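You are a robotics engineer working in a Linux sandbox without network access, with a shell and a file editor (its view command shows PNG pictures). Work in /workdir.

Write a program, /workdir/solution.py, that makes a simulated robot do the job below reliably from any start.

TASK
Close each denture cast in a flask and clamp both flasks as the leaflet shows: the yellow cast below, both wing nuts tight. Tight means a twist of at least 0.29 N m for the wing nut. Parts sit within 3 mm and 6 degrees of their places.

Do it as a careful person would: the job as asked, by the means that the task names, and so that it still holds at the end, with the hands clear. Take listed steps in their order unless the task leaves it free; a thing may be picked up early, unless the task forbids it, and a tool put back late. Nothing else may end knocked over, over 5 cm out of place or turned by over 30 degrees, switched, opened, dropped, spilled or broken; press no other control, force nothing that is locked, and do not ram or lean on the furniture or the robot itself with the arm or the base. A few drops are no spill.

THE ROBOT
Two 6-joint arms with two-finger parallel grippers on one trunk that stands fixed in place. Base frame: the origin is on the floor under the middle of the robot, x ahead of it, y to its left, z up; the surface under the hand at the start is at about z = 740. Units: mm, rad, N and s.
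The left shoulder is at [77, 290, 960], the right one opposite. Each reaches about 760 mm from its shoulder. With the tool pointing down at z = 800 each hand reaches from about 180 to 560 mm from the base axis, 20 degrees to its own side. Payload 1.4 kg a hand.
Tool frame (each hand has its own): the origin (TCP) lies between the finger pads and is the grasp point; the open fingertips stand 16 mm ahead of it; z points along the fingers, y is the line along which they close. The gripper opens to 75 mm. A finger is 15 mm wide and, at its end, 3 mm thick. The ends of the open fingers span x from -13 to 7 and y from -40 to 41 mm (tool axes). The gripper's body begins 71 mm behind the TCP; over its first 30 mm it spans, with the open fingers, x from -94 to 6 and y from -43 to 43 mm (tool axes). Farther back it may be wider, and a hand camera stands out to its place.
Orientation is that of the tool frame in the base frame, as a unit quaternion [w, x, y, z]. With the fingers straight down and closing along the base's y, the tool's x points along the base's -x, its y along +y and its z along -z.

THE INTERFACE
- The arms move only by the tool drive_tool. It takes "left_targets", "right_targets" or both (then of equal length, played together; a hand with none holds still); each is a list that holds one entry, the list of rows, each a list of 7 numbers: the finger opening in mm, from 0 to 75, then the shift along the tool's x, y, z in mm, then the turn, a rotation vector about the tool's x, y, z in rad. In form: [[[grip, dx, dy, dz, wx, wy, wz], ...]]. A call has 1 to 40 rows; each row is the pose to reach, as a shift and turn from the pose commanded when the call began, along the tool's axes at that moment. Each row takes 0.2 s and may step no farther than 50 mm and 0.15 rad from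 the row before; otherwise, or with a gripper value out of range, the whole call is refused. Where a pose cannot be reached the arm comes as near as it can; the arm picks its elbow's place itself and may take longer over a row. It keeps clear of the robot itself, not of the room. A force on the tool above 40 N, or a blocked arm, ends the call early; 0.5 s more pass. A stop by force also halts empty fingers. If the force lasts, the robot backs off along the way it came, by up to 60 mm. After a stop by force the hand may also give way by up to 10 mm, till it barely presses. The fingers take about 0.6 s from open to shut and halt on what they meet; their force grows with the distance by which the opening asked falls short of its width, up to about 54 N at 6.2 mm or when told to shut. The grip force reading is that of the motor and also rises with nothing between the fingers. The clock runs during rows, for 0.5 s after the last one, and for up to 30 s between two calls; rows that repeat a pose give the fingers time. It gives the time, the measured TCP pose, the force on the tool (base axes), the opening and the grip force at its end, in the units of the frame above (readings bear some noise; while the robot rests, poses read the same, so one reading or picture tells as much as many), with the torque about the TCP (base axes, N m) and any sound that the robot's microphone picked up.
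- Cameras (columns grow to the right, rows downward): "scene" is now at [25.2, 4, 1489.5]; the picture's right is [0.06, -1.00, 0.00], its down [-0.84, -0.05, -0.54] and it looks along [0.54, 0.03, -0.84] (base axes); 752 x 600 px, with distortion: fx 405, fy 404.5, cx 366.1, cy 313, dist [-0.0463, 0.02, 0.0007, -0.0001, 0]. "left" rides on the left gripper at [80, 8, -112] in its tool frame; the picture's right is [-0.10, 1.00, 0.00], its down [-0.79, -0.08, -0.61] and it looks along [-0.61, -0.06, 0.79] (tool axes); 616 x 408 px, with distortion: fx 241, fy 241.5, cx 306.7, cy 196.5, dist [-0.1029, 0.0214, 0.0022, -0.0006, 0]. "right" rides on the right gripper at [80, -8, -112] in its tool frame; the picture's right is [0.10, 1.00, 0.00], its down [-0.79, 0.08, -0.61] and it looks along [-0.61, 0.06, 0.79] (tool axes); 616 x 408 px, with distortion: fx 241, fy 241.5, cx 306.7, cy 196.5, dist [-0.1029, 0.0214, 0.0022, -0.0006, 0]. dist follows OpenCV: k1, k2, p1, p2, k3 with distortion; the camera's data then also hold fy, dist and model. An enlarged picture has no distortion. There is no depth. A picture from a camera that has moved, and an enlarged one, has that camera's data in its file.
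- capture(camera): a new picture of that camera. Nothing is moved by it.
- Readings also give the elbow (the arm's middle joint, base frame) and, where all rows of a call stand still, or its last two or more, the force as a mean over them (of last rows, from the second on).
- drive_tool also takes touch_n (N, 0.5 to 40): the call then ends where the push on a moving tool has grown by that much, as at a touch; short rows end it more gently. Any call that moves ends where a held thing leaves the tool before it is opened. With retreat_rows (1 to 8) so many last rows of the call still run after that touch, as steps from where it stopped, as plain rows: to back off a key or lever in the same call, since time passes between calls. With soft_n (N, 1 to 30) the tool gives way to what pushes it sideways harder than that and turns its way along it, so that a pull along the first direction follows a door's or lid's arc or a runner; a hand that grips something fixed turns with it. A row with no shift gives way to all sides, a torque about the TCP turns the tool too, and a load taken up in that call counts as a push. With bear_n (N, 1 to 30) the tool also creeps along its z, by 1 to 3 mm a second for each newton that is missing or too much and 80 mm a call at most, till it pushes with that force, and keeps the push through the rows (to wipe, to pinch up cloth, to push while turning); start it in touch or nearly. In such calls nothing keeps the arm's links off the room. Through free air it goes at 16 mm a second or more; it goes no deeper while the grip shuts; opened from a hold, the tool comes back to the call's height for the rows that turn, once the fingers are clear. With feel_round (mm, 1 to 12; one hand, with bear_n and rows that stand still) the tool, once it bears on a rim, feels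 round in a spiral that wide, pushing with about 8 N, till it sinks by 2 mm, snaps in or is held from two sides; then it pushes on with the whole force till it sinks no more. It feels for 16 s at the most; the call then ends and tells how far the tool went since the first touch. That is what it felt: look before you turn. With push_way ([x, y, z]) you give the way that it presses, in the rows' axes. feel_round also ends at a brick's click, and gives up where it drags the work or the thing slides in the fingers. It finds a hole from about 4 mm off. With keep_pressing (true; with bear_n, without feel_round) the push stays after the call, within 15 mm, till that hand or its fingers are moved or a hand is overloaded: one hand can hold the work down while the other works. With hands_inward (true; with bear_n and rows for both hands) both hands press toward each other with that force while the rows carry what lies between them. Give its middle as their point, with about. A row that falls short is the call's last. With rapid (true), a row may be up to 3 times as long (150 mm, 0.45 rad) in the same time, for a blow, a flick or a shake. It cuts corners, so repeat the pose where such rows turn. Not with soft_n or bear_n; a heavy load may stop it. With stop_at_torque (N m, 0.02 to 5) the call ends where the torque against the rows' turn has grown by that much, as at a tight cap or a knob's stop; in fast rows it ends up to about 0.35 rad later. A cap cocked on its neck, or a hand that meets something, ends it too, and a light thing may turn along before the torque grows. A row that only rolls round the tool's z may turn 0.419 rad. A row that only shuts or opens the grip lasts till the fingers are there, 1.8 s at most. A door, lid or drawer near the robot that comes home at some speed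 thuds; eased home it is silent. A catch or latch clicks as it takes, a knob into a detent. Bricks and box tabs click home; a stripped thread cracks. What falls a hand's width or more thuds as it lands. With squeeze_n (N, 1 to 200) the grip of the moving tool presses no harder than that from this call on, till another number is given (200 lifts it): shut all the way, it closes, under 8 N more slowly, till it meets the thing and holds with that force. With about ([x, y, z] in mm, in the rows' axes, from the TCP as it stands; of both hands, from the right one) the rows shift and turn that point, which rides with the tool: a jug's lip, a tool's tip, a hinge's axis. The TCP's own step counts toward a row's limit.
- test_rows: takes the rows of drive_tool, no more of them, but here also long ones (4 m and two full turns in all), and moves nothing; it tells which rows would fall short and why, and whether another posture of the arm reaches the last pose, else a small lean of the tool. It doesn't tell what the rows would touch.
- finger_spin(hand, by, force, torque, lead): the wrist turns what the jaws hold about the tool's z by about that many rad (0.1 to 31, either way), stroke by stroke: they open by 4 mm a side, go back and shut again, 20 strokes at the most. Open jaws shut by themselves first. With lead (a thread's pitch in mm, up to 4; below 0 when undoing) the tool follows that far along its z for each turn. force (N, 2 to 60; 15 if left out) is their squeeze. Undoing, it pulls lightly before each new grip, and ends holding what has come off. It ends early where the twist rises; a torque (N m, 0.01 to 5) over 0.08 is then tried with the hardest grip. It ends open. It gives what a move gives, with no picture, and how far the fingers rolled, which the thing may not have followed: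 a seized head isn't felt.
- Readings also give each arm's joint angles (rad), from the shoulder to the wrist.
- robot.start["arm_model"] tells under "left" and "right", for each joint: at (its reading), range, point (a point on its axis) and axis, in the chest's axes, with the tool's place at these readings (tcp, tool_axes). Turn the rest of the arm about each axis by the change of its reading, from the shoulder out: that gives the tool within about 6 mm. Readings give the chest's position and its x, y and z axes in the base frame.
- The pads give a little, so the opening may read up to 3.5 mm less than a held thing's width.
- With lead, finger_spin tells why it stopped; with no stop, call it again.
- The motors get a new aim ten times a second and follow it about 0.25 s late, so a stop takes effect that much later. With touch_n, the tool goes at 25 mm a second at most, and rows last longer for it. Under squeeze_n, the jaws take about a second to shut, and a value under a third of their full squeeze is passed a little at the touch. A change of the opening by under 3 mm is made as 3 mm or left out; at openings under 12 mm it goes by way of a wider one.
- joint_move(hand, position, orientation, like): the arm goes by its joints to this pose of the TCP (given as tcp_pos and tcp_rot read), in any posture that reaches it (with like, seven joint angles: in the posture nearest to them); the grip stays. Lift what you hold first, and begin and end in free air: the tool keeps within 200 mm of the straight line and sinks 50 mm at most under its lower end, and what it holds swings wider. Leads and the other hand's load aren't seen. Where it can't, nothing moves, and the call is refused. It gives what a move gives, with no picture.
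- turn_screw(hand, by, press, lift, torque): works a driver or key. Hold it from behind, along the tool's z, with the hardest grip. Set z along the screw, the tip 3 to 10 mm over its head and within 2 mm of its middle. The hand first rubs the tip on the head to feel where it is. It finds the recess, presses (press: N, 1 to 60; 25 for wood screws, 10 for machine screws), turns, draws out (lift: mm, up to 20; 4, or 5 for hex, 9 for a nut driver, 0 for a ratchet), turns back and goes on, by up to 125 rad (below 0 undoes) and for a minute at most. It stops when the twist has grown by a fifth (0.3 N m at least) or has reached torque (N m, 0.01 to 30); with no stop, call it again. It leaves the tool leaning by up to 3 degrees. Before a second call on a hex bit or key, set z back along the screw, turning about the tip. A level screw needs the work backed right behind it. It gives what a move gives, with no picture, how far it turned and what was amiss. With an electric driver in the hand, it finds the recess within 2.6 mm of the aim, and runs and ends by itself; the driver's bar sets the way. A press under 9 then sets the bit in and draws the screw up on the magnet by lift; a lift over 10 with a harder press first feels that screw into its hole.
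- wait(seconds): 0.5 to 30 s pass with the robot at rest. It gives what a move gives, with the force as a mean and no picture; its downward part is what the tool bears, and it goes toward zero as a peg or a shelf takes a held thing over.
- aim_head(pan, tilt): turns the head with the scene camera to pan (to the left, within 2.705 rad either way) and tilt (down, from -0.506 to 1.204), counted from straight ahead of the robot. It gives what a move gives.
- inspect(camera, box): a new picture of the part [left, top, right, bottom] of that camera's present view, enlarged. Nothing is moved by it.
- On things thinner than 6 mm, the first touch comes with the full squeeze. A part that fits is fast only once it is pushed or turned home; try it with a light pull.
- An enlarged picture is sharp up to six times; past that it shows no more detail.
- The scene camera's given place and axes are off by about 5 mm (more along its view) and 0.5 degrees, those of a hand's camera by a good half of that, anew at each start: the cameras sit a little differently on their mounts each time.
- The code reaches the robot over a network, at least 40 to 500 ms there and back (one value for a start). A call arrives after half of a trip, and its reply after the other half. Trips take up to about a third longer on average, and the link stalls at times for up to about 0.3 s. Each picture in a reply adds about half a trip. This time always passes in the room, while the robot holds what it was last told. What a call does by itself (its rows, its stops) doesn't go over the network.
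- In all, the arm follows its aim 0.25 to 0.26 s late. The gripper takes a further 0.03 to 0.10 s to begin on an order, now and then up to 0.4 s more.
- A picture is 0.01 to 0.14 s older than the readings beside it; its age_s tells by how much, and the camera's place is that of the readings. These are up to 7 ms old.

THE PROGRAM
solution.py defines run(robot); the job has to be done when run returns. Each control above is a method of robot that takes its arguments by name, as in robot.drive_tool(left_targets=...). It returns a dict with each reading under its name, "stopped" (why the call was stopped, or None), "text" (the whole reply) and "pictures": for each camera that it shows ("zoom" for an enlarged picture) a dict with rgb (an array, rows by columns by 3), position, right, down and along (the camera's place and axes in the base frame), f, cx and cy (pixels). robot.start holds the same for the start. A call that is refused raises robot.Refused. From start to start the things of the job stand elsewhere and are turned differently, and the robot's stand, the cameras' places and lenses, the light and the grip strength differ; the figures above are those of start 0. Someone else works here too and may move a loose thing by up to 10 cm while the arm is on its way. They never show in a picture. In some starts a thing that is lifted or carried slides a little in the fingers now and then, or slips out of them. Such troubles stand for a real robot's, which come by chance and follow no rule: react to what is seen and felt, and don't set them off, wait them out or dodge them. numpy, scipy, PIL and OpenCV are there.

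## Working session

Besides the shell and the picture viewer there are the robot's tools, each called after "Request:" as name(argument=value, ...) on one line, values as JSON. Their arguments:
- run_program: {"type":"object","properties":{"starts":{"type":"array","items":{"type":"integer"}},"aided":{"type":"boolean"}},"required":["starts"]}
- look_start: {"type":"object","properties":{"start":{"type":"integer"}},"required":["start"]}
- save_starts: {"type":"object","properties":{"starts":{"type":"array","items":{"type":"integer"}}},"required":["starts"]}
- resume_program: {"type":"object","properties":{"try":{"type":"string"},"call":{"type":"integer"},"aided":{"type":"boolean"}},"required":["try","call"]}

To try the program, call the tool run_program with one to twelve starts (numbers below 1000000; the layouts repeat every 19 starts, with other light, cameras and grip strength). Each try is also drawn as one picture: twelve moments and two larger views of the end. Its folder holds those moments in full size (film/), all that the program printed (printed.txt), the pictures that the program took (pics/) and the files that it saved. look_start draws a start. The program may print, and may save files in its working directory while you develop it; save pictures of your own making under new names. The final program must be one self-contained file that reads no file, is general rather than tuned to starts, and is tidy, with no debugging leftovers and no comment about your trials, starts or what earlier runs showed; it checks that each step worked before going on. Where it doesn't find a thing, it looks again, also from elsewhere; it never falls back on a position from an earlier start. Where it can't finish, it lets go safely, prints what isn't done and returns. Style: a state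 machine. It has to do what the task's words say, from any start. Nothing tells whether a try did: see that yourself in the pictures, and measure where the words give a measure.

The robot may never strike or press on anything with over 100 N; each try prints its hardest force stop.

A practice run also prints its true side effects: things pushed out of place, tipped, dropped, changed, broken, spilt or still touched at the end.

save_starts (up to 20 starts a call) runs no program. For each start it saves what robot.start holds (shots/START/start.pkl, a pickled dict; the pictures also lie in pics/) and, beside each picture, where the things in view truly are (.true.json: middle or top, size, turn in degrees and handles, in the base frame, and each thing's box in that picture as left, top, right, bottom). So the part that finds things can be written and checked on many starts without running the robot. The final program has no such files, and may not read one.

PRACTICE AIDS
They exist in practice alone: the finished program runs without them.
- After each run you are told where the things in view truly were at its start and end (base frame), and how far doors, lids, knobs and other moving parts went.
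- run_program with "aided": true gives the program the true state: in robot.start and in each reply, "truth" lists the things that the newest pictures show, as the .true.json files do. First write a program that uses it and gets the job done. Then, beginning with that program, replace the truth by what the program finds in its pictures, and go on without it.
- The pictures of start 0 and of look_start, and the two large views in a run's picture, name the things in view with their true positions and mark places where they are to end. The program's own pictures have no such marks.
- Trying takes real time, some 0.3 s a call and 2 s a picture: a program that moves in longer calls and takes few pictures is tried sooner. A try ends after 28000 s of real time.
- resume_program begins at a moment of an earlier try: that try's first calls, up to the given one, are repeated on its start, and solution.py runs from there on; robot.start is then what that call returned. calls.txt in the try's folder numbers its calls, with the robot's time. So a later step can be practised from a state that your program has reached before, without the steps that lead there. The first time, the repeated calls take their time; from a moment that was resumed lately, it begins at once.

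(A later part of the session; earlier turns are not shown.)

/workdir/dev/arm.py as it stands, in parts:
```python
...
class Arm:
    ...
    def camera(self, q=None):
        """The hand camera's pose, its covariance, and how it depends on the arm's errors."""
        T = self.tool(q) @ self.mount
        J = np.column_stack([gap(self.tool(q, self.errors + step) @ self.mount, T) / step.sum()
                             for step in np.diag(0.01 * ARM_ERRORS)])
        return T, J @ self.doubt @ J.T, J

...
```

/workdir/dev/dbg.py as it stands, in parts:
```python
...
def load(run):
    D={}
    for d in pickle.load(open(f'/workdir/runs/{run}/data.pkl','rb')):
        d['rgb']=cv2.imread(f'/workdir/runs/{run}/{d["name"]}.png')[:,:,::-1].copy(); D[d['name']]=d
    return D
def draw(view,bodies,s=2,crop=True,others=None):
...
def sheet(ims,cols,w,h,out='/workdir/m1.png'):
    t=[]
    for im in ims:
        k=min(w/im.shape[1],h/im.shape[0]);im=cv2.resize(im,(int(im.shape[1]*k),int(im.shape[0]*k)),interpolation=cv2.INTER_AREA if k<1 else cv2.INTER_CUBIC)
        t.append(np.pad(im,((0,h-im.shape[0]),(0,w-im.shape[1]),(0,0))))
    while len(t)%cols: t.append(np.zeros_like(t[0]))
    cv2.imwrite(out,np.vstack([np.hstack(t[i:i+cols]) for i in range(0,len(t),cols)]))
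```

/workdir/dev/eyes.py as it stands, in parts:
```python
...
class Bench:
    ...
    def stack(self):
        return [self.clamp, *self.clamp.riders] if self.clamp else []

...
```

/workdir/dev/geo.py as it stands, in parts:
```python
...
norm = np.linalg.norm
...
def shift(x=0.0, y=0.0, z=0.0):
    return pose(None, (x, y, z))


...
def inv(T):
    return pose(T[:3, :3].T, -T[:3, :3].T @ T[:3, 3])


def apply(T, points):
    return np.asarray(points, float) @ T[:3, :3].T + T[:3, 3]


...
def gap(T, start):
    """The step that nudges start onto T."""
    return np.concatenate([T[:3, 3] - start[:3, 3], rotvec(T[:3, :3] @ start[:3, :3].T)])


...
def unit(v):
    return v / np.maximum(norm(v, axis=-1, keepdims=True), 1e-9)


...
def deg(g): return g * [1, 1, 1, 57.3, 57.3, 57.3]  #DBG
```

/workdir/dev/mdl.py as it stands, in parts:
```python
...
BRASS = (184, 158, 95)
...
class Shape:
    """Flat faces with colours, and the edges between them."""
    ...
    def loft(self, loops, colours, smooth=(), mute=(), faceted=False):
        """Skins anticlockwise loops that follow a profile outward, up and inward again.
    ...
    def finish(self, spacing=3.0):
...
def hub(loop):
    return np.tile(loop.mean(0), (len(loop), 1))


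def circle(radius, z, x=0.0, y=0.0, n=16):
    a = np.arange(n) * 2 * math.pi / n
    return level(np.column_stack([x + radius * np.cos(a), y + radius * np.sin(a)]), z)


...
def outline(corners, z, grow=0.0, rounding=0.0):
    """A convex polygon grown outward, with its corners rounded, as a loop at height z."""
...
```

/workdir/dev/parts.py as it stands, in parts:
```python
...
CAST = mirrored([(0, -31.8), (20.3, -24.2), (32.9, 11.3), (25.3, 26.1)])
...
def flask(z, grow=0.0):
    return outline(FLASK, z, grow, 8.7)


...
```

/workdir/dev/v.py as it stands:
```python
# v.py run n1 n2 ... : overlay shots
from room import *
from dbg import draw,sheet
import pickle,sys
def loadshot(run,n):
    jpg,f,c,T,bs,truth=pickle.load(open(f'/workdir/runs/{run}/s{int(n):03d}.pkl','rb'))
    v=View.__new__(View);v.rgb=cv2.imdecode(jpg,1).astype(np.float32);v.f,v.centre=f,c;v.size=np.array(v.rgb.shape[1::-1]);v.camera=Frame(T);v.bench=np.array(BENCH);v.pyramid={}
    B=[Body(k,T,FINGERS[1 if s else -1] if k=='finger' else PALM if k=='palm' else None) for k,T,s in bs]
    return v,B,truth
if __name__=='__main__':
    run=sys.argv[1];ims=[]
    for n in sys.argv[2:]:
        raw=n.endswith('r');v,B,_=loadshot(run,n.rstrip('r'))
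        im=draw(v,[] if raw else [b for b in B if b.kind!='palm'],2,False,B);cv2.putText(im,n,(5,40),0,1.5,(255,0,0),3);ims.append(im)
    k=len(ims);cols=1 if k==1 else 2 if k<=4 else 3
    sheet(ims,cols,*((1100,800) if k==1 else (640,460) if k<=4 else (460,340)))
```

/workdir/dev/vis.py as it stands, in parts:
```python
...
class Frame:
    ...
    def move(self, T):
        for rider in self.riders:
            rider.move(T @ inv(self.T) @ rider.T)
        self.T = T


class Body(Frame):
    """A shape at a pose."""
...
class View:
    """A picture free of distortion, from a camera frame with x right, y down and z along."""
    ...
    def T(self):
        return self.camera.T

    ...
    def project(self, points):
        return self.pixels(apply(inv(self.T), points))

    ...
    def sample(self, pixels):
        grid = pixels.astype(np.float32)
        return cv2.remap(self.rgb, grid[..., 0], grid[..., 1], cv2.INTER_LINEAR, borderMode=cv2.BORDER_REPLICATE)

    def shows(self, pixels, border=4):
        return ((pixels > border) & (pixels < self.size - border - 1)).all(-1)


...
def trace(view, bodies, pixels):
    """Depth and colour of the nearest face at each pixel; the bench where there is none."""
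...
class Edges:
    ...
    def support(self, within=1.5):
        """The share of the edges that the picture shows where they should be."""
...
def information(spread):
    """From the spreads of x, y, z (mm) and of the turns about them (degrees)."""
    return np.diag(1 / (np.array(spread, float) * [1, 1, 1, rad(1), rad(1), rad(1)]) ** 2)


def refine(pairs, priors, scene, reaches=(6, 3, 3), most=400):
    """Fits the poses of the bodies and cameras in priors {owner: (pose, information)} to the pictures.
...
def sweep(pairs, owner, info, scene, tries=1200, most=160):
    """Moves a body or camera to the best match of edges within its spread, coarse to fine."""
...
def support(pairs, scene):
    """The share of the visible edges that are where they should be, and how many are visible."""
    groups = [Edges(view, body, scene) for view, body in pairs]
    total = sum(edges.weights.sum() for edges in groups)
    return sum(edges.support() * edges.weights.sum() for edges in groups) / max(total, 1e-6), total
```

Request:
resume_program(try="015_start7", call=47, aided=true)

```text
start 7: the program ran to its end; ended at 260 s after 70 calls; force stops 0; side effects: fl denture0 is still touched; picture: runs/016_start7/film.png
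truly, at the start (base frame, mm): flask clamp middle [512.0, -34.0, 838.0], turned -70.0 degrees; flask bottom middle [354.0, 243.0, 753.0], turned -10.0 degrees; yellow denture cast middle [394.0, -383.0, 753.0], turned 165.0 degrees; flask ring middle [461.0, 411.0, 756.0], turned -180.0 degrees; flask lid middle [398.0, -230.0, 745.0], turned -90.0 degrees; flask bottom middle [540.0, 135.0, 753.0], turned 172.0 degrees; blue denture cast middle [534.0, -384.0, 753.0], turned 177.0 degrees; flask ring middle [551.0, 284.0, 756.0], turned 96.0 degrees; flask lid middle [499.0, -250.0, 745.0], turned -90.0 degrees; pressure plate middle [374.0, -83.0, 745.0], turned -91.0 degrees; red yoke middle [627.0, -312.0, 746.0], turned 100.0 degrees; green spring middle [555.0, 412.0, 755.0], turned 171.0 degrees; green spring middle [407.0, 137.0, 755.0], turned -74.0 degrees; wing nut middle [736.0, 247.0, 751.0], turned 52.0 degrees; wing nut middle [710.0, 88.0, 751.0], turned 92.0 degrees
truly, at the end (base frame, mm): flask clamp middle [374.0, 11.0, 838.0], turned -87.0 degrees; flask bottom middle [372.0, 11.0, 767.0], turned -87.0 degrees; yellow denture cast middle [373.0, 14.0, 789.0], turned -86.0 degrees; flask ring middle [461.0, 411.0, 756.0], turned -180.0 degrees; flask lid middle [398.0, -230.0, 745.0], turned -90.0 degrees; flask bottom middle [540.0, 135.0, 753.0], turned 172.0 degrees; blue denture cast middle [534.0, -384.0, 753.0], turned 177.0 degrees; flask ring middle [551.0, 284.0, 756.0], turned 96.0 degrees; flask lid middle [499.0, -250.0, 745.0], turned -90.0 degrees; pressure plate middle [437.0, 248.0, 745.0], turned -91.0 degrees; red yoke middle [627.0, -312.0, 746.0], turned 100.0 degrees; green spring middle [555.0, 412.0, 755.0], turned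 171.0 degrees; green spring middle [407.0, 137.0, 755.0], turned -74.0 degrees; wing nut middle [736.0, 247.0, 751.0], turned 52.0 degrees
```

```bash
cd /workdir; cut -c1-220 runs/016_start7/log.txt; cat runs/016_start7/printed.txt | tail
```

```text
   0 c47 STATE choose robot time None
   0 c47 clamp [369.0  17.2] -87.17 leeway -0.03
   1 c47 MOVE ('bottom', 'left', np.float64(3.3), 'p', 0, array([338.0, 251.0]), True)
   1 c47 STATE take robot time None
   7 c49   f l n26 [ 6.3 13.2  4.0  0.0 -5.0  2.4] mm [-2.8  1.9 -3.9] None [ 0.5 -0.8 -0.4]
   8 c50   locate l w1 f241 share 0.89 seen 1027 [-0.2  0.1  1.9 -0.1 -0.0  0.1]
   8 c50   shot 1 around
  10 c51   f l n8 [ 3.9  2.8  1.8  4.4  2.8 -2.8] mm [-1.6  2.3 -0.7] None [ 0.1  0.0 -0.3]
  11 c52   locate l w1 f584 share 0.82 seen 295 [-0.1  0.3 -0.3 -0.1  0.0  0.0]
  11 c52   shot 2 at
  12 c53   f l n1 [ 1.2 -3.6 -0.2  0.1  4.7 -2.7] mm [1.1 0.8 1.0] None [0.0 0.0 0.4]
  15 c54   f l n7 [-1.1 -0.7  2.5  0.1 -1.0  2.3] mm [-1.1 -0.1 -0.2] None [-0.3 -0.7 -0.4]
  15 c54 at grasp [ 0.2 -1.1  0.3  0.1  0.0 -0.1]
  16 c55 gripped bottom 7.8 of 7.1 force 51.0
  19 c56   f l n6 [  1.2  25.7  11.4  -7.4 -15.4  -6.3] mm [-7.4  0.8 -8.4] bottom [ 0.0 -0.1 -5.9]
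  20 c57   held s1 share 0.83 seen 281 [-1.5 -0.1 -0.1 -0.2  0.3  2.5]
  20 c57   shot 3 held
  20 c57 STATE put_on robot time 149.9
  33 c58   f l n29 [ -2.0  21.6  11.1  24.1 -18.8   2.3] mm [-10.0   7.4 -10.2] bottom [-0.3  0.7 -5.5]
  35 c59   locate l w1 f241 share 0.90 seen 129 [ 0.2  0.0 -0.4  0.1 -0.1 -0.1]
  35 c59   shot 4 around
  40 c60   f l n10 [  0.2  12.5  10.7  18.9 -17.8   5.5] mm [-9.6  5.9 -7.7] bottom [ 0.0 -0.4 -5.4]
  41 c61   locate l w1 f459 share 0.74 seen 173 [-0.8 -0.2 -0.1  0.1  0.1  0.1]
  41 c61   shot 5 at
  41 c61   held s1 share 0.81 seen 282 [ 0.0 -0.1 -0.1  0.1 -0.0  0.1]
  41 c61   shot 6 held
  41 c61 line up [13.0 -8.2  2.1 -1.6 -2.9 -0.4] step [  0.0   0.0   0.0 -58.9  18.9  -5.6]
  44 c62   f l n1 [  0.1  -0.4   0.3  19.4 -16.8   0.7] mm [-5.3  1.5 -0.9] bottom [-1.2  1.1 -5.4]
  45 c63   locate l w1 f475 share 0.74 seen 181 [ 0.2 -0.4  0.2  0.1 -0.0  0.0]
  45 c63   shot 7 at
  45 c63   held s1 share 0.79 seen 281 [ 0.0  0.0  0.0 -0.0 -0.0 -0.0]
  45 c63   shot 8 held
  45 c63 line up [ 5.6 -1.0  0.2 -0.3 -1.4 -0.1] step [  0.0   0.0   0.0 -19.1  16.5   0.0]
  47 c64   f l n1 [ -0.4  -0.2   0.1  12.3 -12.6   0.0] mm [-3.7  0.5 -0.7] bottom [-0.4  0.1 -4.6]
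  48 c65   locate l w1 f486 share 0.72 seen 181 [ 0.1  0.1  0.0  0.1 -0.0 -0.0]
  48 c65   shot 9 at
  48 c65   held s1 share 0.80 seen 281 [-0.0 -0.0  0.0  0.0 -0.0 -0.0]
  48 c65   shot 10 held
  48 c65 line up [ 3.9 -0.5 -0.2 -0.3 -1.0 -0.1] step [  0.0   0.0   0.0 -12.8  12.1   0.0]
  51 c66   f l n1 [ 0.1  0.0 -0.3  8.6 -4.1 -0.0] mm [-1.8  1.0 -0.3] bottom [-0.3  1.1 -5.3]
  52 c67   locate l w1 f498 share 0.72 seen 174 [ 0.0 -0.1  0.1  0.1 -0.0 -0.0]
  52 c67   shot 11 at
  52 c67   held s1 share 0.78 seen 280 [-0.0  0.0  0.0  0.0 -0.0 -0.0]
  52 c67   shot 12 held
  52 c67 line up [ 1.9 -0.9 -0.7 -0.5 -0.5 -0.1] step [ 0.0  0.0  0.0 -8.3  3.6  0.0]
  54 c68   f l n1 [ 0.2 -0.2  0.6  1.9 -1.5  2.1] mm [-0.6  0.5 -0.1] bottom [ 0.1  0.1 -5.5]
  55 c69   locate l w1 f501 share 0.70 seen 182 [-0.2 -0.1  0.1  0.0 -0.0 -0.0]
  55 c69   shot 13 at
  55 c69   held s1 share 0.79 seen 280 [ 0.0  0.0  0.0 -0.0  0.0 -0.0]
  55 c69   shot 14 held
  55 c69 line up [ 0.7 -0.4 -1.0 -0.4 -0.2 -0.2] step [0.0 0.0 0.0 0.0 0.0 0.0]
  58 c70 lowered [ 1.6 -1.6  0.5 -0.9 -0.6 -0.1] [-2.0  1.4  0.3]
  59 c71   locate l w1 f498 share 0.63 seen 190 [ 0.4 -0.6  0.5 -0.0 -0.0  0.0]
  59 c71   shot 15 at
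  59 c71   held s1 share 0.81 seen 280 [ 0.3  0.2 -0.6 -0.7  0.2 -0.2]
  59 c71   shot 16 held
  59 c71 seen    [ 0.8 -0.9 -0.6 -0.4 -0.1 -0.3] ('TRUE', 'flask bottom', [372.0, 12.0, 768.0], -87.0, 0, [754.0, 782.0])
  59 c71 STATE leave robot time 175.1
  65 c74   f l n5 [  2.4   2.8  -9.2 -23.0   0.0   0.9] mm [ 6.5 -5.3  1.3] None [ 0.7  0.3 -0.1]
  66 c75   locate l w1 f572 share 0.70 seen 198 [ 0.2  0.3  0.2  0.1 -0.1  0.0]
  66 c75   shot 17 at
  66 c75   judge s1.2 share 0.83 seen 292 [ 0.5 -0.7  0.1 -0.4 -0.4  0.3]
  66 c75   shot 18 judge
  66 c75 SITS bottom [ 0.3 -0.2 -0.6  0.0  0.2 -0.6] [368.6  17.4 754.2] ('TRUE', 'flask bottom', [372.0, 11.0, 767.0], -87.0, 0, [754.0, 781.0])
  66 c75 STATE choose robot time 180.5
  66 c75 clamp [369.0  17.2] -87.17 leeway -0.03
  66 c75 MOVE ('yellow cast', 'right', np.float64(3.7), 'p', 0, array([ 389.0, -379.0]), True)
  66 c75 STATE take robot time 180.5
  77 c78   f l n35 [ -5.0 -12.0  -5.4 -22.3  21.2  -2.0] mm [0.4 6.1 5.7] None [-0.3 -1.1 -1.8]
  80 c79   f r n17 [ 1.3  0.0 13.1 -2.9  1.0  4.2] mm [-3.7  2.2 -2.8] None [ 0.1  0.3 -0.5]
  82 c80   locate r w1 f241 share 0.79 seen 470 [-4.8  0.8 -2.3  0.5  0.2 -0.0]
  82 c80   shot 19 around
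  84 c81   f r n8 [-1.6 -3.4 -1.9  3.8 -1.6 -3.1] mm [ 0.2 -1.0  1.4] None [-1.0  0.1  0.0]
  85 c82   locate r w1 f623 share 0.63 seen 225 [-1.7 -0.1 -1.3  0.1 -0.2 -0.1]
  85 c82   shot 20 at
  87 c83   f r n7 [-1.8 -2.9  6.5 -8.7 -1.4  3.2] mm [-0.4 -0.8 -0.3] None [-0.7 -0.2  0.2]
  87 c83 at grasp [-0.8 -0.1  0.3 -0.3 -0.1 -0.1]
  88 c84 gripped yellow cast 63.3 of 63 force 23.3
  91 c85   f r n6 [ 0.9 12.2 -2.8 -0.2 -0.5  0.1] mm [-0.7  0.6 -3.5] yellow cast [ 0.7  0.1 -1.3]
  92 c86   held s1 share 0.47 seen 205 [ 2.4 -0.2 -0.8  0.6 -1.0  3.2]
  92 c86   held s2.5 share 0.56 seen 204 [ 2.6 -0.1 -2.0  0.6 -1.2  4.5]
  92 c86   shot 21 held
  92 c86 STATE put_on robot time 212.7
 102 c87   f r n22 [-3.8 -3.3 12.6 -3.3 -1.4  3.1] mm [-1.0 -3.1 -1.9] yellow cast [-2.4 -1.7 -1.3]
 103 c88   locate r w1 f241 share 0.88 seen 978 [-0.2  1.0 -1.6  0.5  0.1 -0.1]
 103 c88   shot 22 around
 107 c89   f r n8 [ 1.4 -4.6  0.0 -3.3  0.5  0.6] mm [0.7 1.5 1.9] yellow cast [-3.7 -2.9 -1.1]
 108 c90   locate r w1 f580 share 0.63 seen 351 [ 0.4  1.3 -2.4  0.0 -0.0 -0.0]
 108 c90   shot 23 at
 108 c90   held s1 share 0.60 seen 197 [ 0.0 -0.2  0.6  0.4  0.4  0.3]
 108 c90   shot 24 held
 108 c90 line up [ 2.4  0.7 -6.0  1.2 -1.2  0.2] step [  0.0  19.6 -12.7   0.0   0.0  13.2]
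 110 c91   f r n1 [ 0.2 -0.5 -2.2  0.8  0.1  0.7] mm [0.3 0.4 0.7] yellow cast [-3.6 -2.5 -0.8]
 111 c92   locate r w1 f572 share 0.66 seen 374 [-0.3 -0.2 -0.3  0.0 -0.1  0.0]
 111 c92   shot 25 at
 111 c92   held s1 share 0.61 seen 207 [-0.1 -0.0 -0.6  0.2 -0.7  0.1]
 111 c92   shot 26 held
 111 c92 line up [ 0.2 -0.1 -1.1  0.9 -0.1 -0.6] step [0.0 0.0 0.0 0.0 0.0 0.0]
 115 c93 lowered [ 0.4  0.1 -7.0  1.2 -0.2 -0.5] [-5.8 -2.6  6.0]
 116 c94   locate r w1 f599 share 0.64 seen 352 [-0.4  0.1  0.3 -0.0 -0.1  0.0]
 116 c94   shot 27 at
 116 c94   held s1 share 0.58 seen 205 [ 0.0 -0.0  0.8  0.1  0.7  0.0]
 116 c94   shot 28 held
 116 c94 seen    [ 0.8  0.0 -6.6  1.4 -0.9 -0.5] ('TRUE', 'yellow denture cast', [370.0, 11.0, 780.0], -86.0, 1, [766.0, 794.0])
 120 c95   f r n3 [ -0.9  11.8 -16.1   1.7   0.5   1.7] mm [ 1.9  1.0 -1.8] yellow cast [ 0.8  0.4 -0.9]
 121 c96   locate r w1 f587 share 0.67 seen 369 [-0.8  0.1 -0.6  0.0 -0.0 -0.0]
 121 c96   shot 29 at
 121 c96   held s1 share 0.60 seen 207 [ 0.0 -0.1 -0.8  0.2 -0.6 -0.0]
 121 c96   shot 30 held
 121 c96 line up [ 2.1  1.0 -1.4  2.0 -0.9 -0.6] step [ 0.0  0.0  0.0 -8.6  0.0  4.5]
 124 c97   f r n1 [ 0.2 -1.9  3.3  1.0  0.1  0.5] mm [-0.7 -0.5  0.2] yellow cast [ 1.8  1.2 -1.7]
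 125 c98   locate r w1 f579 share 0.69 seen 369 [ 0.0  0.0 -0.3  0.0 -0.0  0.0]
 125 c98   shot 31 at
 125 c98   held s1 share 0.61 seen 208 [ 0.1  0.0 -0.3 -0.0  0.1  0.2]
 125 c98   shot 32 held
 125 c98 line up [ 0.9  0.2 -1.3  1.7 -0.7 -0.7] step [0.0 0.0 0.0 0.0 0.0 0.0]
 129 c99 lowered [ 1.2  0.5 -7.2  1.8 -0.7 -0.7] [-2.1 -1.4  6.3]
 130 c100   locate r w1 f603 share 0.64 seen 344 [ 0.1  0.3  0.5 -0.0 -0.0 -0.0]
 130 c100   shot 33 at
 130 c100   held s1 share 0.57 seen 205 [-0.1  0.0  1.0 -0.1  0.3 -0.1]
 130 c100   shot 34 held
 130 c100 seen    [ 0.9  0.2 -6.7  1.8 -1.0 -0.8] ('TRUE', 'yellow denture cast', [370.0, 11.0, 780.0], -86.0, 2, [766.0, 794.0])
 134 c101   f r n3 [-1.9  9.0 12.0 -9.2  2.0  0.7] mm [-1.5 -2.0 -6.8] yellow cast [ 0.9  0.8 -1.0]
 135 c102   locate r w1 f620 share 0.63 seen 348 [-0.5  0.5 -0.6  0.0 -0.0  0.0]
 135 c102   shot 35 at
 135 c102   held s1 share 0.59 seen 204 [ 0.1 -0.0  0.0  0.1  0.3 -0.1]
 135 c102   shot 36 held
 135 c102 line up [ 3.8  2.4  4.1  2.4 -2.0 -0.9] step [  0.0 -42.2  54.6 -54.3  -4.8  -8.7]
 138 c103   f r n1 [ 0.5 15.0  5.0  8.3  2.0  1.7] mm [-4.8 -3.4 -7.3] yellow cast [-0.6 -0.4 -1.3]
 139 c104   locate r w1 f620 share 0.63 seen 346 [-0.2 -0.8 -0.2  0.0 -0.0  0.0]
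 139 c104   shot 37 at
 139 c104   held s1 share 0.60 seen 195 [ 0.2 -0.0 -0.4  0.2  1.4  0.2]
 139 c104   shot 38 held
 139 c104 line up [ 3.6  2.9  6.4  2.2 -2.4 -0.4] step [  0.0 -48.7  57.0 -59.1   0.0   0.0]
 141 c105   f r n1 [ 0.6  7.6  0.8 -0.1  0.5  2.1] mm [-1.3 -0.8 -3.6] yellow cast [ 2.0  1.0 -1.5]
 142 c106   locate r w1 f583 share 0.69 seen 371 [ 0.1 -0.0 -0.1  0.0 -0.0  0.0]
 142 c106   shot 39 at
 142 c106   held s1 share 0.60 seen 204 [ 0.0  0.0 -0.9 -0.0 -0.5  0.1]
 142 c106   shot 40 held
 142 c106 line up [ 0.6  0.3  2.3  0.9 -0.5 -0.5] step [0.0 0.0 0.0 0.0 0.0 0.0]
 146 c107 lowered [ 0.6  0.5 -7.1  1.1 -0.5 -0.4] [-4.2 -3.3  5.5]
 147 c108   locate r w1 f587 share 0.63 seen 371 [ 0.1  0.4  0.6 -0.0 -0.0  0.0]
 147 c108   shot 41 at
 147 c108   held s1 share 0.61 seen 204 [ 0.1 -0.1  1.0  0.3  1.1 -0.1]
 147 c108   shot 42 held
 147 c108 seen    [ 0.6  0.2 -6.7  1.5 -1.6 -0.5] ('TRUE', 'yellow denture cast', [370.0, 11.0, 780.0], -86.0, 1, [766.0, 794.0])
 151 c109   f r n3 [ -1.4   7.9 -12.1   0.9   2.2   1.7] mm [ 1.7  1.0 -0.9] yellow cast [ 4.2  2.0 -0.3]
 152 c110   locate r w1 f579 share 0.67 seen 381 [-0.8 -0.1 -0.7 -0.0  0.0  0.0]
 152 c110   shot 43 at
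 152 c110   held s1 share 0.61 seen 203 [-0.1 -0.0 -0.9  0.0 -1.1 -0.0]
 152 c110   shot 44 held
 152 c110 line up [ 2.4  1.7 -2.3  1.9 -1.3 -0.6] step [  0.0 -19.7  43.2 -43.3   0.0   0.0]
 155 c111   f r n1 [  0.9  15.7 -19.9  11.3  -0.5   0.2] mm [ 0.1  0.5 -2.4] yellow cast [ 3.1  2.6 -1.2]
 156 c112   locate r w1 f572 share 0.69 seen 377 [-0.0 -0.2 -0.1  0.0 -0.0 -0.0]
 156 c112   shot 45 at
 156 c112   held s1 share 0.61 seen 204 [-0.1  0.1 -0.0 -0.1 -0.2  0.1]
 156 c112   shot 46 held
 156 c112 line up [-0.7 -0.9  2.3  1.0 -0.1 -0.5] step [ 0.0 -7.4  4.7  0.0  0.0  0.0]
 158 c113   f r n1 [-1.0  7.5 -5.2  0.4  1.3 -0.1] mm [ 0.3 -0.1 -2.2] yellow cast [ 2.4  2.1 -2.3]
 159 c114   locate r w1 f572 share 0.68 seen 378 [-0.2  0.0 -0.1  0.0 -0.0  0.0]
 159 c114   shot 47 at
 159 c114   held s1 share 0.61 seen 203 [ 0.0  0.0 -0.0  0.0  0.0 -0.0]
 159 c114   shot 48 held
 159 c114 line up [-0.6 -0.8  2.2  1.0 -0.1 -0.5] step [0.0 0.0 0.0 0.0 0.0 0.0]
 162 c115 lowered [-1.3 -0.4 -8.7  1.2 -0.1 -0.4] [-5.7 -3.5  5.9]
 164 c116   locate r w1 f575 share 0.60 seen 372 [ 0.0  1.0  0.7 -0.0 -0.0  0.0]
 164 c116   shot 49 at
 164 c116   held s1 share 0.60 seen 203 [ 0.0 -0.0 -0.0 -0.1  0.0 -0.0]
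 164 c116   shot 50 held
 164 c116 seen    [-1.3 -1.5 -9.4  1.1 -0.1 -0.5] ('TRUE', 'yellow denture cast', [372.0, 13.0, 782.0], -86.0, 1, [769.0, 796.0])
 167 c117   f r n3 [ -0.7  -8.2   8.7 -11.1   1.7  -2.0] mm [1.2 1.1 1.5] yellow cast [1.8 1.5 0.0]
 167 c117 TROUBLE Trouble('the yellow cast does not go on')
 167 c117 STATE recover robot time 259.8
```

```bash
cd /workdir/dev; python3 v.py 016_start7 18r 23r 28r 28
```

```text
(no output)
```

View /workdir/m1.png

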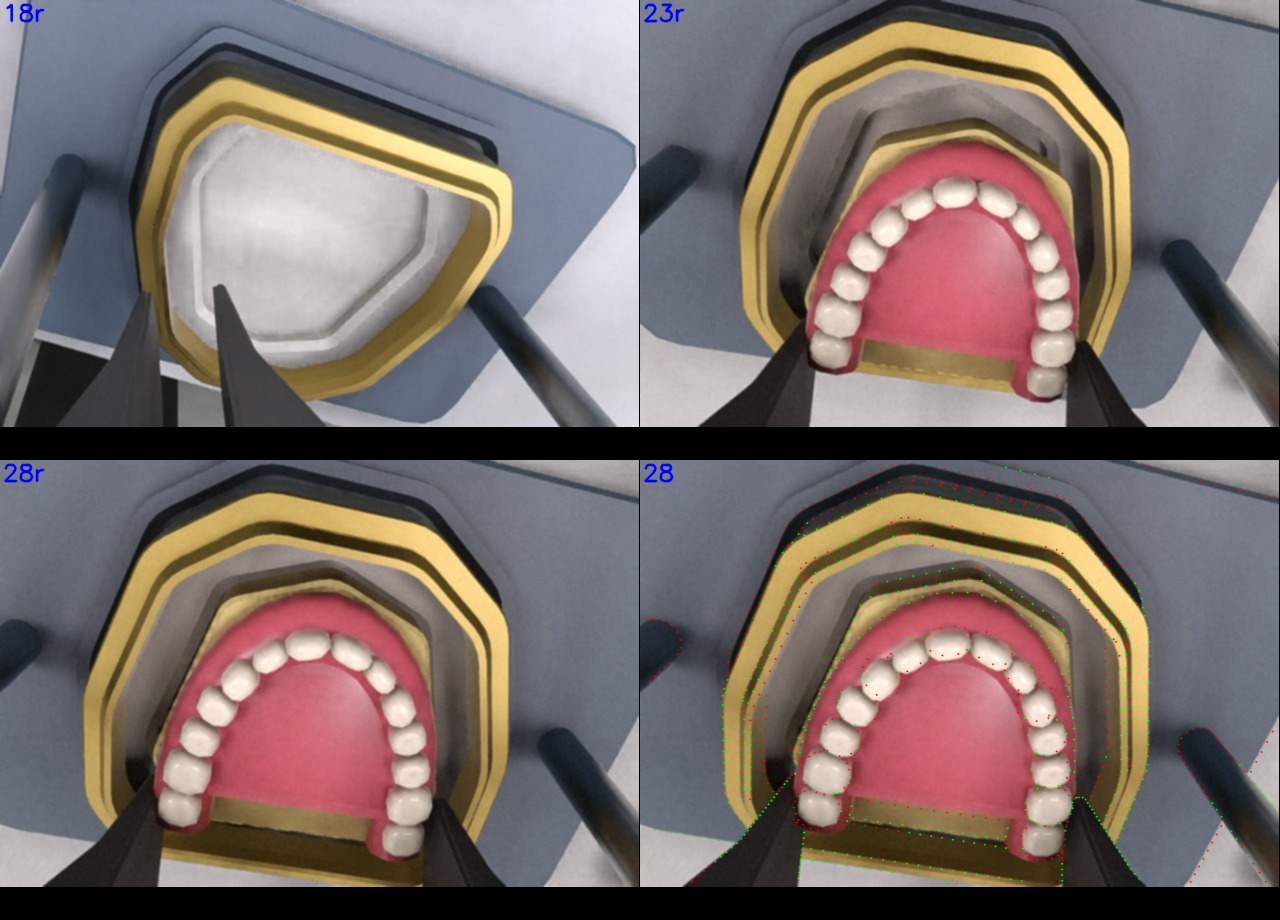

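```bash
cd /workdir/dev; cat > t19.py <<'E'
from v import *
from scipy.optimize import minimize
S=[loadshot('016_start7',n) for n in (2,3,6,16,18,22,23)]
def shape(p):
    zp,g1,g2,c,zf,dy=p
    o=lambda z,g: outline(CAST+(0,dy),z,g)
    s=Shape()
    s.loft([hub(flask(0)),flask(0), flask(21.8), flask(21.8, -4.1), flask(26.7, -5.8), flask(26.7, -7.1), flask(zp, -7.1), hub(flask(zp))][:-1], BRASS)
    return s,[o(zp,g1),o(zp-c,g2),o(zf,g2),flask(zp,-7.1)]
def strength(v,T,loop):
    a=apply(T,loop);b=np.roll(a,-1,0);t=np.linspace(.15,.85,8)[:,None,None]
    P=(a+t*(b-a)).reshape(-1,3);D=np.tile(b-a,(8,1))
    px=v.project(P);al=unit(v.project(P+unit(D))-px);ac=al[:,::-1]*[1,-1]
    g=v.sample(np.stack([px+1.2*ac,px-1.2*ac],1)).mean(2)
    depth,_=trace(v,v.B,px);loc=apply(inv(v.T),P)[:,2]
    ok=(depth>loc-3)&v.shows(px)
    return (np.minimum(abs(g[:,0]-g[:,1])/(g.sum(1)+20),.08)*ok).sum()
V=[]
for v,B,_ in S:
    b=min([b for b in B if b.kind=='bottom'],key=lambda b:norm(v.project(b.middle)-v.size/2))
    sh=Shape().loft([flask(0), flask(21.8), flask(21.8, -4.1), flask(26.7, -5.8), flask(26.7, -7.1), flask(5, -7.1)], BRASS).finish()
    v.B=[x for x in B if x is not b and x.kind!='clamp']+[Body('bottom',b.T,sh)];V.append((v,b.T))
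print('wall');print([(z,round(sum(strength(v,T,flask(z,-7.1)) for v,T in V),2)) for z in np.arange(10,22,1.)])
for dy in(-1,0,1):
  print('dy',dy,'g',np.arange(0,5.1,.5))
  for z in np.arange(8,21,1.): print(z,np.array([sum(strength(v,T,outline(CAST+(0,dy),z,g)) for v,T in V[:5]) for g in np.arange(0,5.1,.5)])*10)
E
OMP_NUM_THREADS=1 python3 t19.py
```

```text
wall
[(np.float64(10.0), np.float32(25.59)), (np.float64(11.0), np.float32(31.43)), (np.float64(12.0), np.float32(53.35)), (np.float64(13.0), np.float32(52.74)), (np.float64(14.0), np.float32(22.96)), (np.float64(15.0), np.float32(20.6)), (np.float64(16.0), np.float32(16.66)), (np.float64(17.0), np.float32(14.65)), (np.float64(18.0), np.float32(15.92)), (np.float64(19.0), np.float32(18.16)), (np.float64(20.0), np.float32(20.17)), (np.float64(21.0), np.float32(26.27))]
dy -1 g [0.0 0.5 1.0 1.5 2.0 2.5 3.0 3.5 4.0 4.5 5.0]
8.0 [66.2 55.0 59.8 69.8 68.2 63.3 57.5 56.8 45.7 31.4 38.2]
9.0 [59.2 55.0 61.4 56.3 54.9 55.7 57.8 50.3 42.3 49.6 33.2]
10.0 [59.4 60.4 53.1 31.6 52.7 72.2 52.7 52.1 46.5 40.5 36.5]
11.0 [75.7 50.3 31.5 48.1 80.5 93.9 54.3 45.7 53.5 51.5 49.0]
12.0 [42.0 40.2 49.5 78.4 80.0 61.9 51.4 46.6 46.1 50.1 58.6]
13.0 [41.5 65.2 82.3 64.1 42.1 66.3 52.4 43.3 46.2 55.2 58.1]
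14.0 [68.2 85.0 55.9 43.7 47.4 60.3 50.6 48.0 50.1 55.1 57.8]
15.0 [70.9 66.6 50.9 44.6 39.6 60.6 55.8 47.1 54.4 56.3 62.0]
16.0 [63.4 62.1 41.8 39.6 43.2 61.3 58.9 49.7 53.2 63.5 62.6]
17.0 [52.5 49.3 45.1 41.2 44.4 63.0 61.0 52.4 55.7 56.1 60.1]
18.0 [44.8 51.7 50.5 45.5 50.0 63.9 62.3 48.7 47.5 55.2 66.8]
19.0 [49.9 55.4 54.3 53.4 49.3 57.9 56.2 49.4 52.2 59.0 59.4]
20.0 [52.4 56.6 56.5 48.2 45.2 50.6 63.7 53.5 49.3 47.1 45.1]
dy 0 g [0.0 0.5 1.0 1.5 2.0 2.5 3.0 3.5 4.0 4.5 5.0]
8.0 [38.8 59.6 76.9 63.3 72.7 86.0 90.5 44.5 24.4 27.4 25.9]
9.0 [61.4 86.3 70.8 63.7 59.0 69.5 63.7 40.5 26.6 29.1 36.2]
10.0 [83.7 77.2 49.0 49.9 56.2 59.7 46.2 52.3 40.5 40.7 42.5]
11.0 [73.9 67.3 42.3 59.2 53.7 55.7 60.6 64.4 70.3 47.0 43.3]
12.0 [42.8 43.5 57.5 48.5 40.5 72.9 76.2 54.6 70.2 48.7 38.5]
13.0 [31.3 57.7 54.1 50.7 61.0 70.1 69.8 42.1 51.7 58.9 43.1]
14.0 [45.3 63.1 66.4 59.8 52.8 52.2 62.1 51.0 45.9 66.3 51.3]
15.0 [60.7 70.9 64.5 45.7 40.7 47.9 67.5 58.2 45.8 52.9 65.0]
16.0 [67.1 58.3 51.8 40.4 44.2 51.1 68.3 54.5 54.3 52.4 77.6]
17.0 [52.8 46.1 51.1 43.4 46.4 51.8 66.8 56.6 61.5 60.0 66.1]
18.0 [45.7 46.6 52.2 49.8 46.8 51.5 72.3 62.9 58.1 61.6 63.6]
19.0 [42.1 49.3 57.4 52.6 52.0 56.5 68.2 61.9 56.8 64.5 64.8]
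20.0 [50.0 56.0 59.2 60.1 51.4 53.2 64.2 67.5 56.2 52.1 49.0]
dy 1 g [0.0 0.5 1.0 1.5 2.0 2.5 3.0 3.5 4.0 4.5 5.0]
8.0 [ 45.1  53.6  44.5  41.3  84.4 111.1  95.4  41.8  26.4  22.4  26.4]
9.0 [41.1 43.6 67.3 89.0 91.8 93.6 45.0 26.5 21.1 25.0 28.2]
10.0 [41.7 83.2 96.4 94.7 49.5 37.9 52.4 32.1 26.3 31.3 43.7]
11.0 [104.5 110.4  95.0  59.2  31.9  29.2  59.6  53.1  45.3  63.7  59.5]
12.0 [93.8 63.1 61.2 27.9 37.1 27.8 68.0 86.8 70.1 47.8 38.6]
13.0 [51.5 50.0 37.1 28.7 32.1 59.4 89.4 82.2 51.7 39.6 41.8]
14.0 [42.8 29.9 35.8 42.4 65.1 76.0 69.5 67.2 49.5 48.8 42.3]
15.0 [29.3 29.7 59.9 75.4 57.8 48.0 61.1 65.0 50.7 55.8 49.3]
16.0 [40.3 57.1 69.4 57.5 44.5 47.3 59.6 68.5 65.5 53.4 59.9]
17.0 [58.1 54.2 51.7 53.1 48.3 47.1 59.8 72.0 62.0 57.3 62.6]
18.0 [51.7 51.6 53.0 56.3 48.7 48.2 61.6 76.7 62.0 73.6 62.4]
19.0 [49.1 50.4 52.9 58.8 54.2 53.2 60.9 82.0 66.9 71.2 58.3]
20.0 [50.8 46.8 57.2 60.6 58.5 57.6 64.8 79.6 68.0 55.7 66.1]
```

```bash
cd /workdir/dev; cat > t20.py <<'E'
from v import *
ims=[]
for n in (2,18,6,23):
    v,B,_=loadshot('016_start7',n)
    b=min([b for b in B if b.kind=='bottom'],key=lambda b:norm(v.project(b.middle)-v.size/2))
    s=3;g=v.rgb[:,:,::-1];g=np.clip((g-90)*1.9,0,255) if n!=23 else np.clip(g*1.4,0,255)
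    im=cv2.resize(g.astype(np.uint8),None,fx=s,fy=s,interpolation=cv2.INTER_CUBIC)
    for loop,c in ((outline(CAST,12.5,0),(0,0,255)),(flask(12.5,-7.1),(255,0,0))):
        for p in (v.project(apply(b.T,loop))+.5)*s: cv2.circle(im,tuple(int(k) for k in p),3,c,-1)
    px=v.project(apply(b.T,flask(12.5,-3)))*s;a=np.maximum(px.min(0),0).astype(int);e=px.max(0).astype(int)
    ims.append(im[a[1]:e[1],a[0]:e[0]])
sheet(ims,2,700,520)
E
python3 t20.py
```

```text
(no output)
```

View /workdir/m1.png

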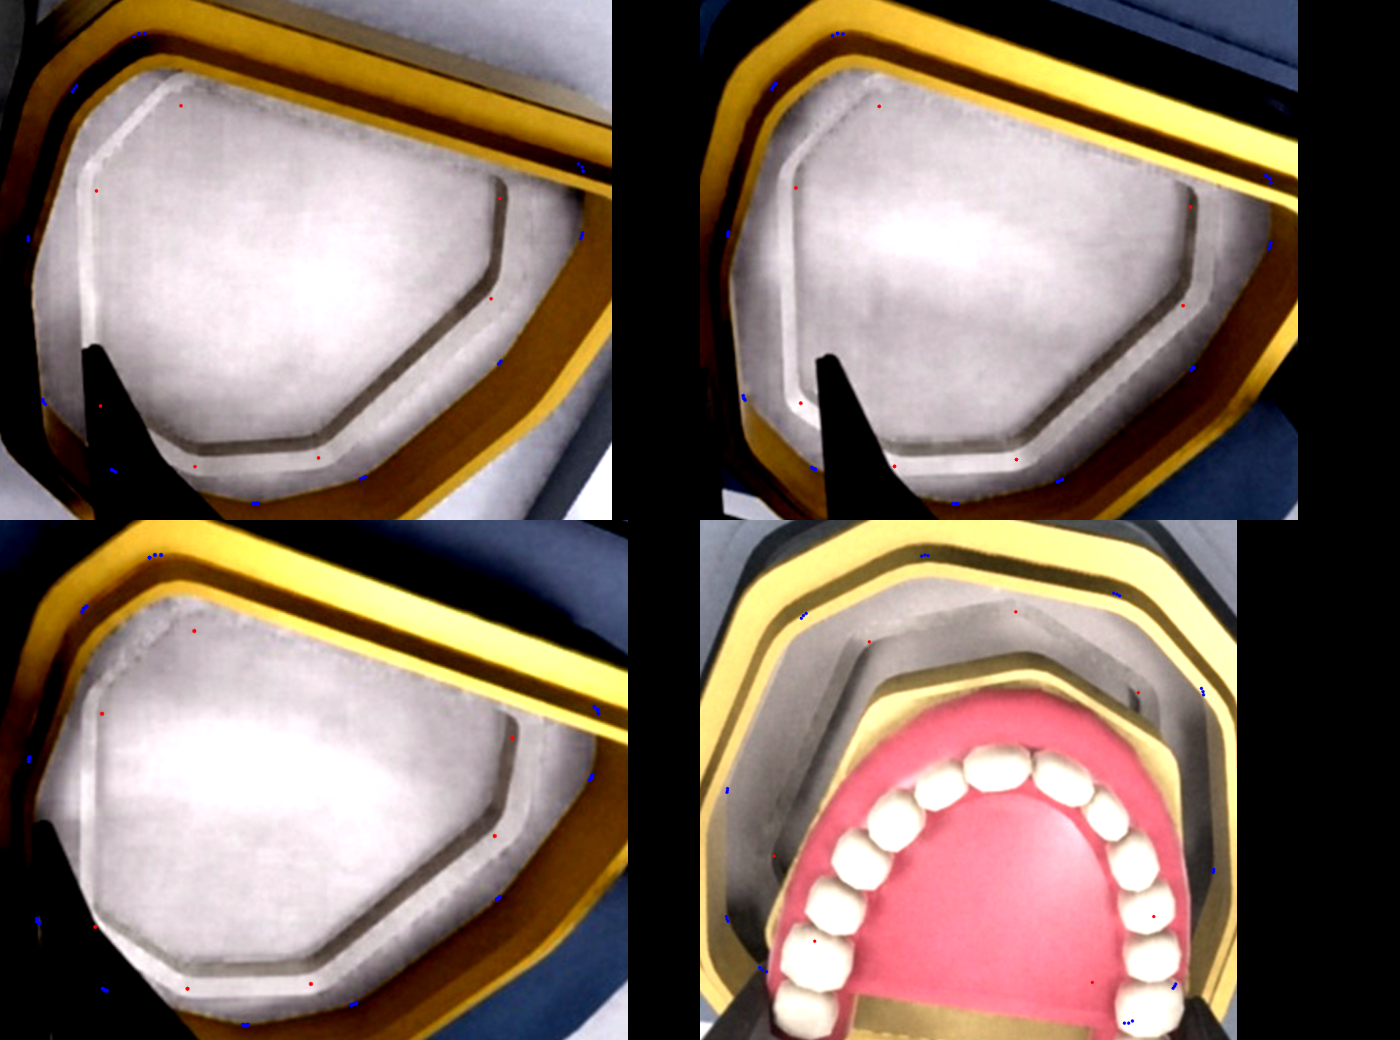

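```bash
cd /workdir/dev; cat > /workdir/solution.py <<'E'
def run(robot):
    def show(r):
        t=r['truth']; t=t['things'] if isinstance(t,dict) else t
        print([(x['name'],x['centre'],x['yaw'],x['tilt'],x['foot_top_z']) for x in t if 'yellow' in x['name'] or 'clamp' in x['name'] or ('bottom' in x['name'] and x['centre'][2]>760)])
    show(robot.capture(camera='right'))
    r=robot.drive_tool(right_targets=[[[69,0,0,0,0,0,0]]*3]);print(r['right_tcp_pos'],r['right_opening'],r['right_ft_force'])
    show(robot.capture(camera='right'))
    r=robot.drive_tool(right_targets=[[[69,0,0,-10*k,0,0,0] for k in range(1,6)]])
    show(robot.inspect(camera='right',box=[200,120,420,330]))
E
```

```text
(no output)
```

Request:
resume_program(try="016_start7", call=93, aided=true)

```text
start 7: the program ran to its end; ended at 234 s after 5 calls; force stops 0; side effects: none; picture: runs/017_start7/film.png
truly, at the start (base frame, mm): flask clamp middle [512.0, -34.0, 838.0], turned -70.0 degrees; flask bottom middle [354.0, 243.0, 753.0], turned -10.0 degrees; yellow denture cast middle [394.0, -383.0, 753.0], turned 165.0 degrees; flask ring middle [461.0, 411.0, 756.0], turned -180.0 degrees; flask lid middle [398.0, -230.0, 745.0], turned -90.0 degrees; flask bottom middle [540.0, 135.0, 753.0], turned 172.0 degrees; blue denture cast middle [534.0, -384.0, 753.0], turned 177.0 degrees; flask ring middle [551.0, 284.0, 756.0], turned 96.0 degrees; flask lid middle [499.0, -250.0, 745.0], turned -90.0 degrees; pressure plate middle [374.0, -83.0, 745.0], turned -91.0 degrees; red yoke middle [627.0, -312.0, 746.0], turned 100.0 degrees; green spring middle [555.0, 412.0, 755.0], turned 171.0 degrees; green spring middle [407.0, 137.0, 755.0], turned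 -74.0 degrees; wing nut middle [736.0, 247.0, 751.0], turned 52.0 degrees; wing nut middle [710.0, 88.0, 751.0], turned 92.0 degrees
truly, at the end (base frame, mm): flask clamp middle [374.0, 11.0, 838.0], turned -87.0 degrees; flask bottom middle [372.0, 11.0, 767.0], turned -86.0 degrees; yellow denture cast middle [373.0, 12.0, 773.0], turned -86.0 degrees; flask ring middle [461.0, 411.0, 756.0], turned -180.0 degrees; flask lid middle [398.0, -230.0, 745.0], turned -90.0 degrees; flask bottom middle [540.0, 135.0, 753.0], turned 172.0 degrees; blue denture cast middle [534.0, -384.0, 753.0], turned 177.0 degrees; flask ring middle [551.0, 284.0, 756.0], turned 96.0 degrees; flask lid middle [499.0, -250.0, 745.0], turned -90.0 degrees; pressure plate middle [437.0, 248.0, 745.0], turned -91.0 degrees; red yoke middle [627.0, -312.0, 746.0], turned 100.0 degrees; green spring middle [555.0, 412.0, 755.0], turned 171.0 degrees; green spring middle [407.0, 137.0, 755.0], turned -74.0 degrees; wing nut middle [736.0, 247.0, 751.0], turned 52.0 degrees
[('flask clamp', [374.0, 11.0, 838.0], -87.0, 0, [740.0, 936.0]), ('flask bottom', [372.0, 11.0, 767.0], -87.0, 0, [754.0, 781.0]), ('yellow denture cast', [370.0, 11.0, 780.0], -86.0, 1, [766.0, 794.0])]
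[394.0, 8.5, 793.0] 69.0 [-4.9, -4.1, 5.5]
[('flask clamp', [374.0, 11.0, 838.0], -87.0, 0, [740.0, 936.0]), ('flask bottom', [372.0, 11.0, 767.0], -86.0, 0, [754.0, 781.0]), ('yellow denture cast', [373.0, 12.0, 773.0], -86.0, 0, [760.0, 786.0])]
[('flask clamp', [374.0, 11.0, 838.0], -87.0, 0, [740.0, 936.0]), ('flask bottom', [372.0, 11.0, 767.0], -86.0, 0, [754.0, 781.0]), ('yellow denture cast', [373.0, 12.0, 773.0], -86.0, 0, [760.0, 786.0])]
```

```bash
cd /workdir; cat runs/017_start7/printed.txt; ls runs/017_start7/pics | tail -4
```

```text
[('flask clamp', [374.0, 11.0, 838.0], -87.0, 0, [740.0, 936.0]), ('flask bottom', [372.0, 11.0, 767.0], -87.0, 0, [754.0, 781.0]), ('yellow denture cast', [370.0, 11.0, 780.0], -86.0, 1, [766.0, 794.0])]
[394.0, 8.5, 793.0] 69.0 [-4.9, -4.1, 5.5]
[('flask clamp', [374.0, 11.0, 838.0], -87.0, 0, [740.0, 936.0]), ('flask bottom', [372.0, 11.0, 767.0], -86.0, 0, [754.0, 781.0]), ('yellow denture cast', [373.0, 12.0, 773.0], -86.0, 0, [760.0, 786.0])]
[('flask clamp', [374.0, 11.0, 838.0], -87.0, 0, [740.0, 936.0]), ('flask bottom', [372.0, 11.0, 767.0], -86.0, 0, [754.0, 781.0]), ('yellow denture cast', [373.0, 12.0, 773.0], -86.0, 0, [760.0, 786.0])]
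123_right.json
123_right.png
125_zoom.json
125_zoom.png
```

```bash
cd /workdir/dev; cat > t21.py <<'E'
from v import *
import json
v0,B,_=loadshot('016_start7',28)
def pic(p):
    d=json.load(open(p+'.json'));d['rgb']=cv2.imread(p+'.png')[:,:,::-1].copy();return d
d=pic('/workdir/runs/017_start7/pics/125_zoom');print({k:x for k,x in d.items() if k!='rgb'})
d.setdefault('f',d.get('fx'))
v=View(d)
cl,bo,ca=[[b for b in B if b.kind==k and (k=='clamp' or b.T[2,3]>745)][0] for k in('clamp','bottom','yellow cast')]
ca.move(bo.T@shift(0,2,6));v.camera.move(v0.T@shift(*( v0.T[:3,:3].T@(0,0,44))))
sc=[cl,bo,ca];info=information((8,8,8,1,1,1))
sweep([(v,cl),(v,bo)],v.camera,info,sc,3000)
refine([(v,bo)],{v.camera:(v.T,info)},sc,(6,4,3,2))
refine([(v,ca)],{ca:(ca.T,information((3,3,3,1,1,3)))},sc,(6,4,3,2))
print(deg(gap(inv(bo.T)@ca.T,np.eye(4))),support([(v,ca)],sc),support([(v,bo)],sc))
refine([(v,ca)],{ca:(bo.T@shift(0,2,6),information((3,3,.1,.1,.1,3)))},sc,(6,4,3,2))
print(deg(gap(inv(bo.T)@ca.T,np.eye(4))),support([(v,ca)],sc))
sheet([draw(v,sc)],1,1000,800)
E
python3 t21.py
```

```text
{'position': [328.8, -0.7, 941.0], 'right': [-0.1813, 0.9832, -0.0219], 'down': [0.8406, 0.1665, 0.5154], 'along': [0.5104, 0.0751, -0.8566], 'f': 451.3, 'cx': 300.8, 'cy': 148.4, 'age_s': 0.035}
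[-0.2  2.9  5.3  0.3  0.0  0.3] (np.float64(0.6143871460415669), np.float64(131.07397092400674)) (np.float64(0.8709507097974531), np.float64(172.17276940284518))
[-0.2  2.5  6.0  0.0  0.0  0.3] (np.float64(0.609322614222717), np.float64(130.70952769547984))
```

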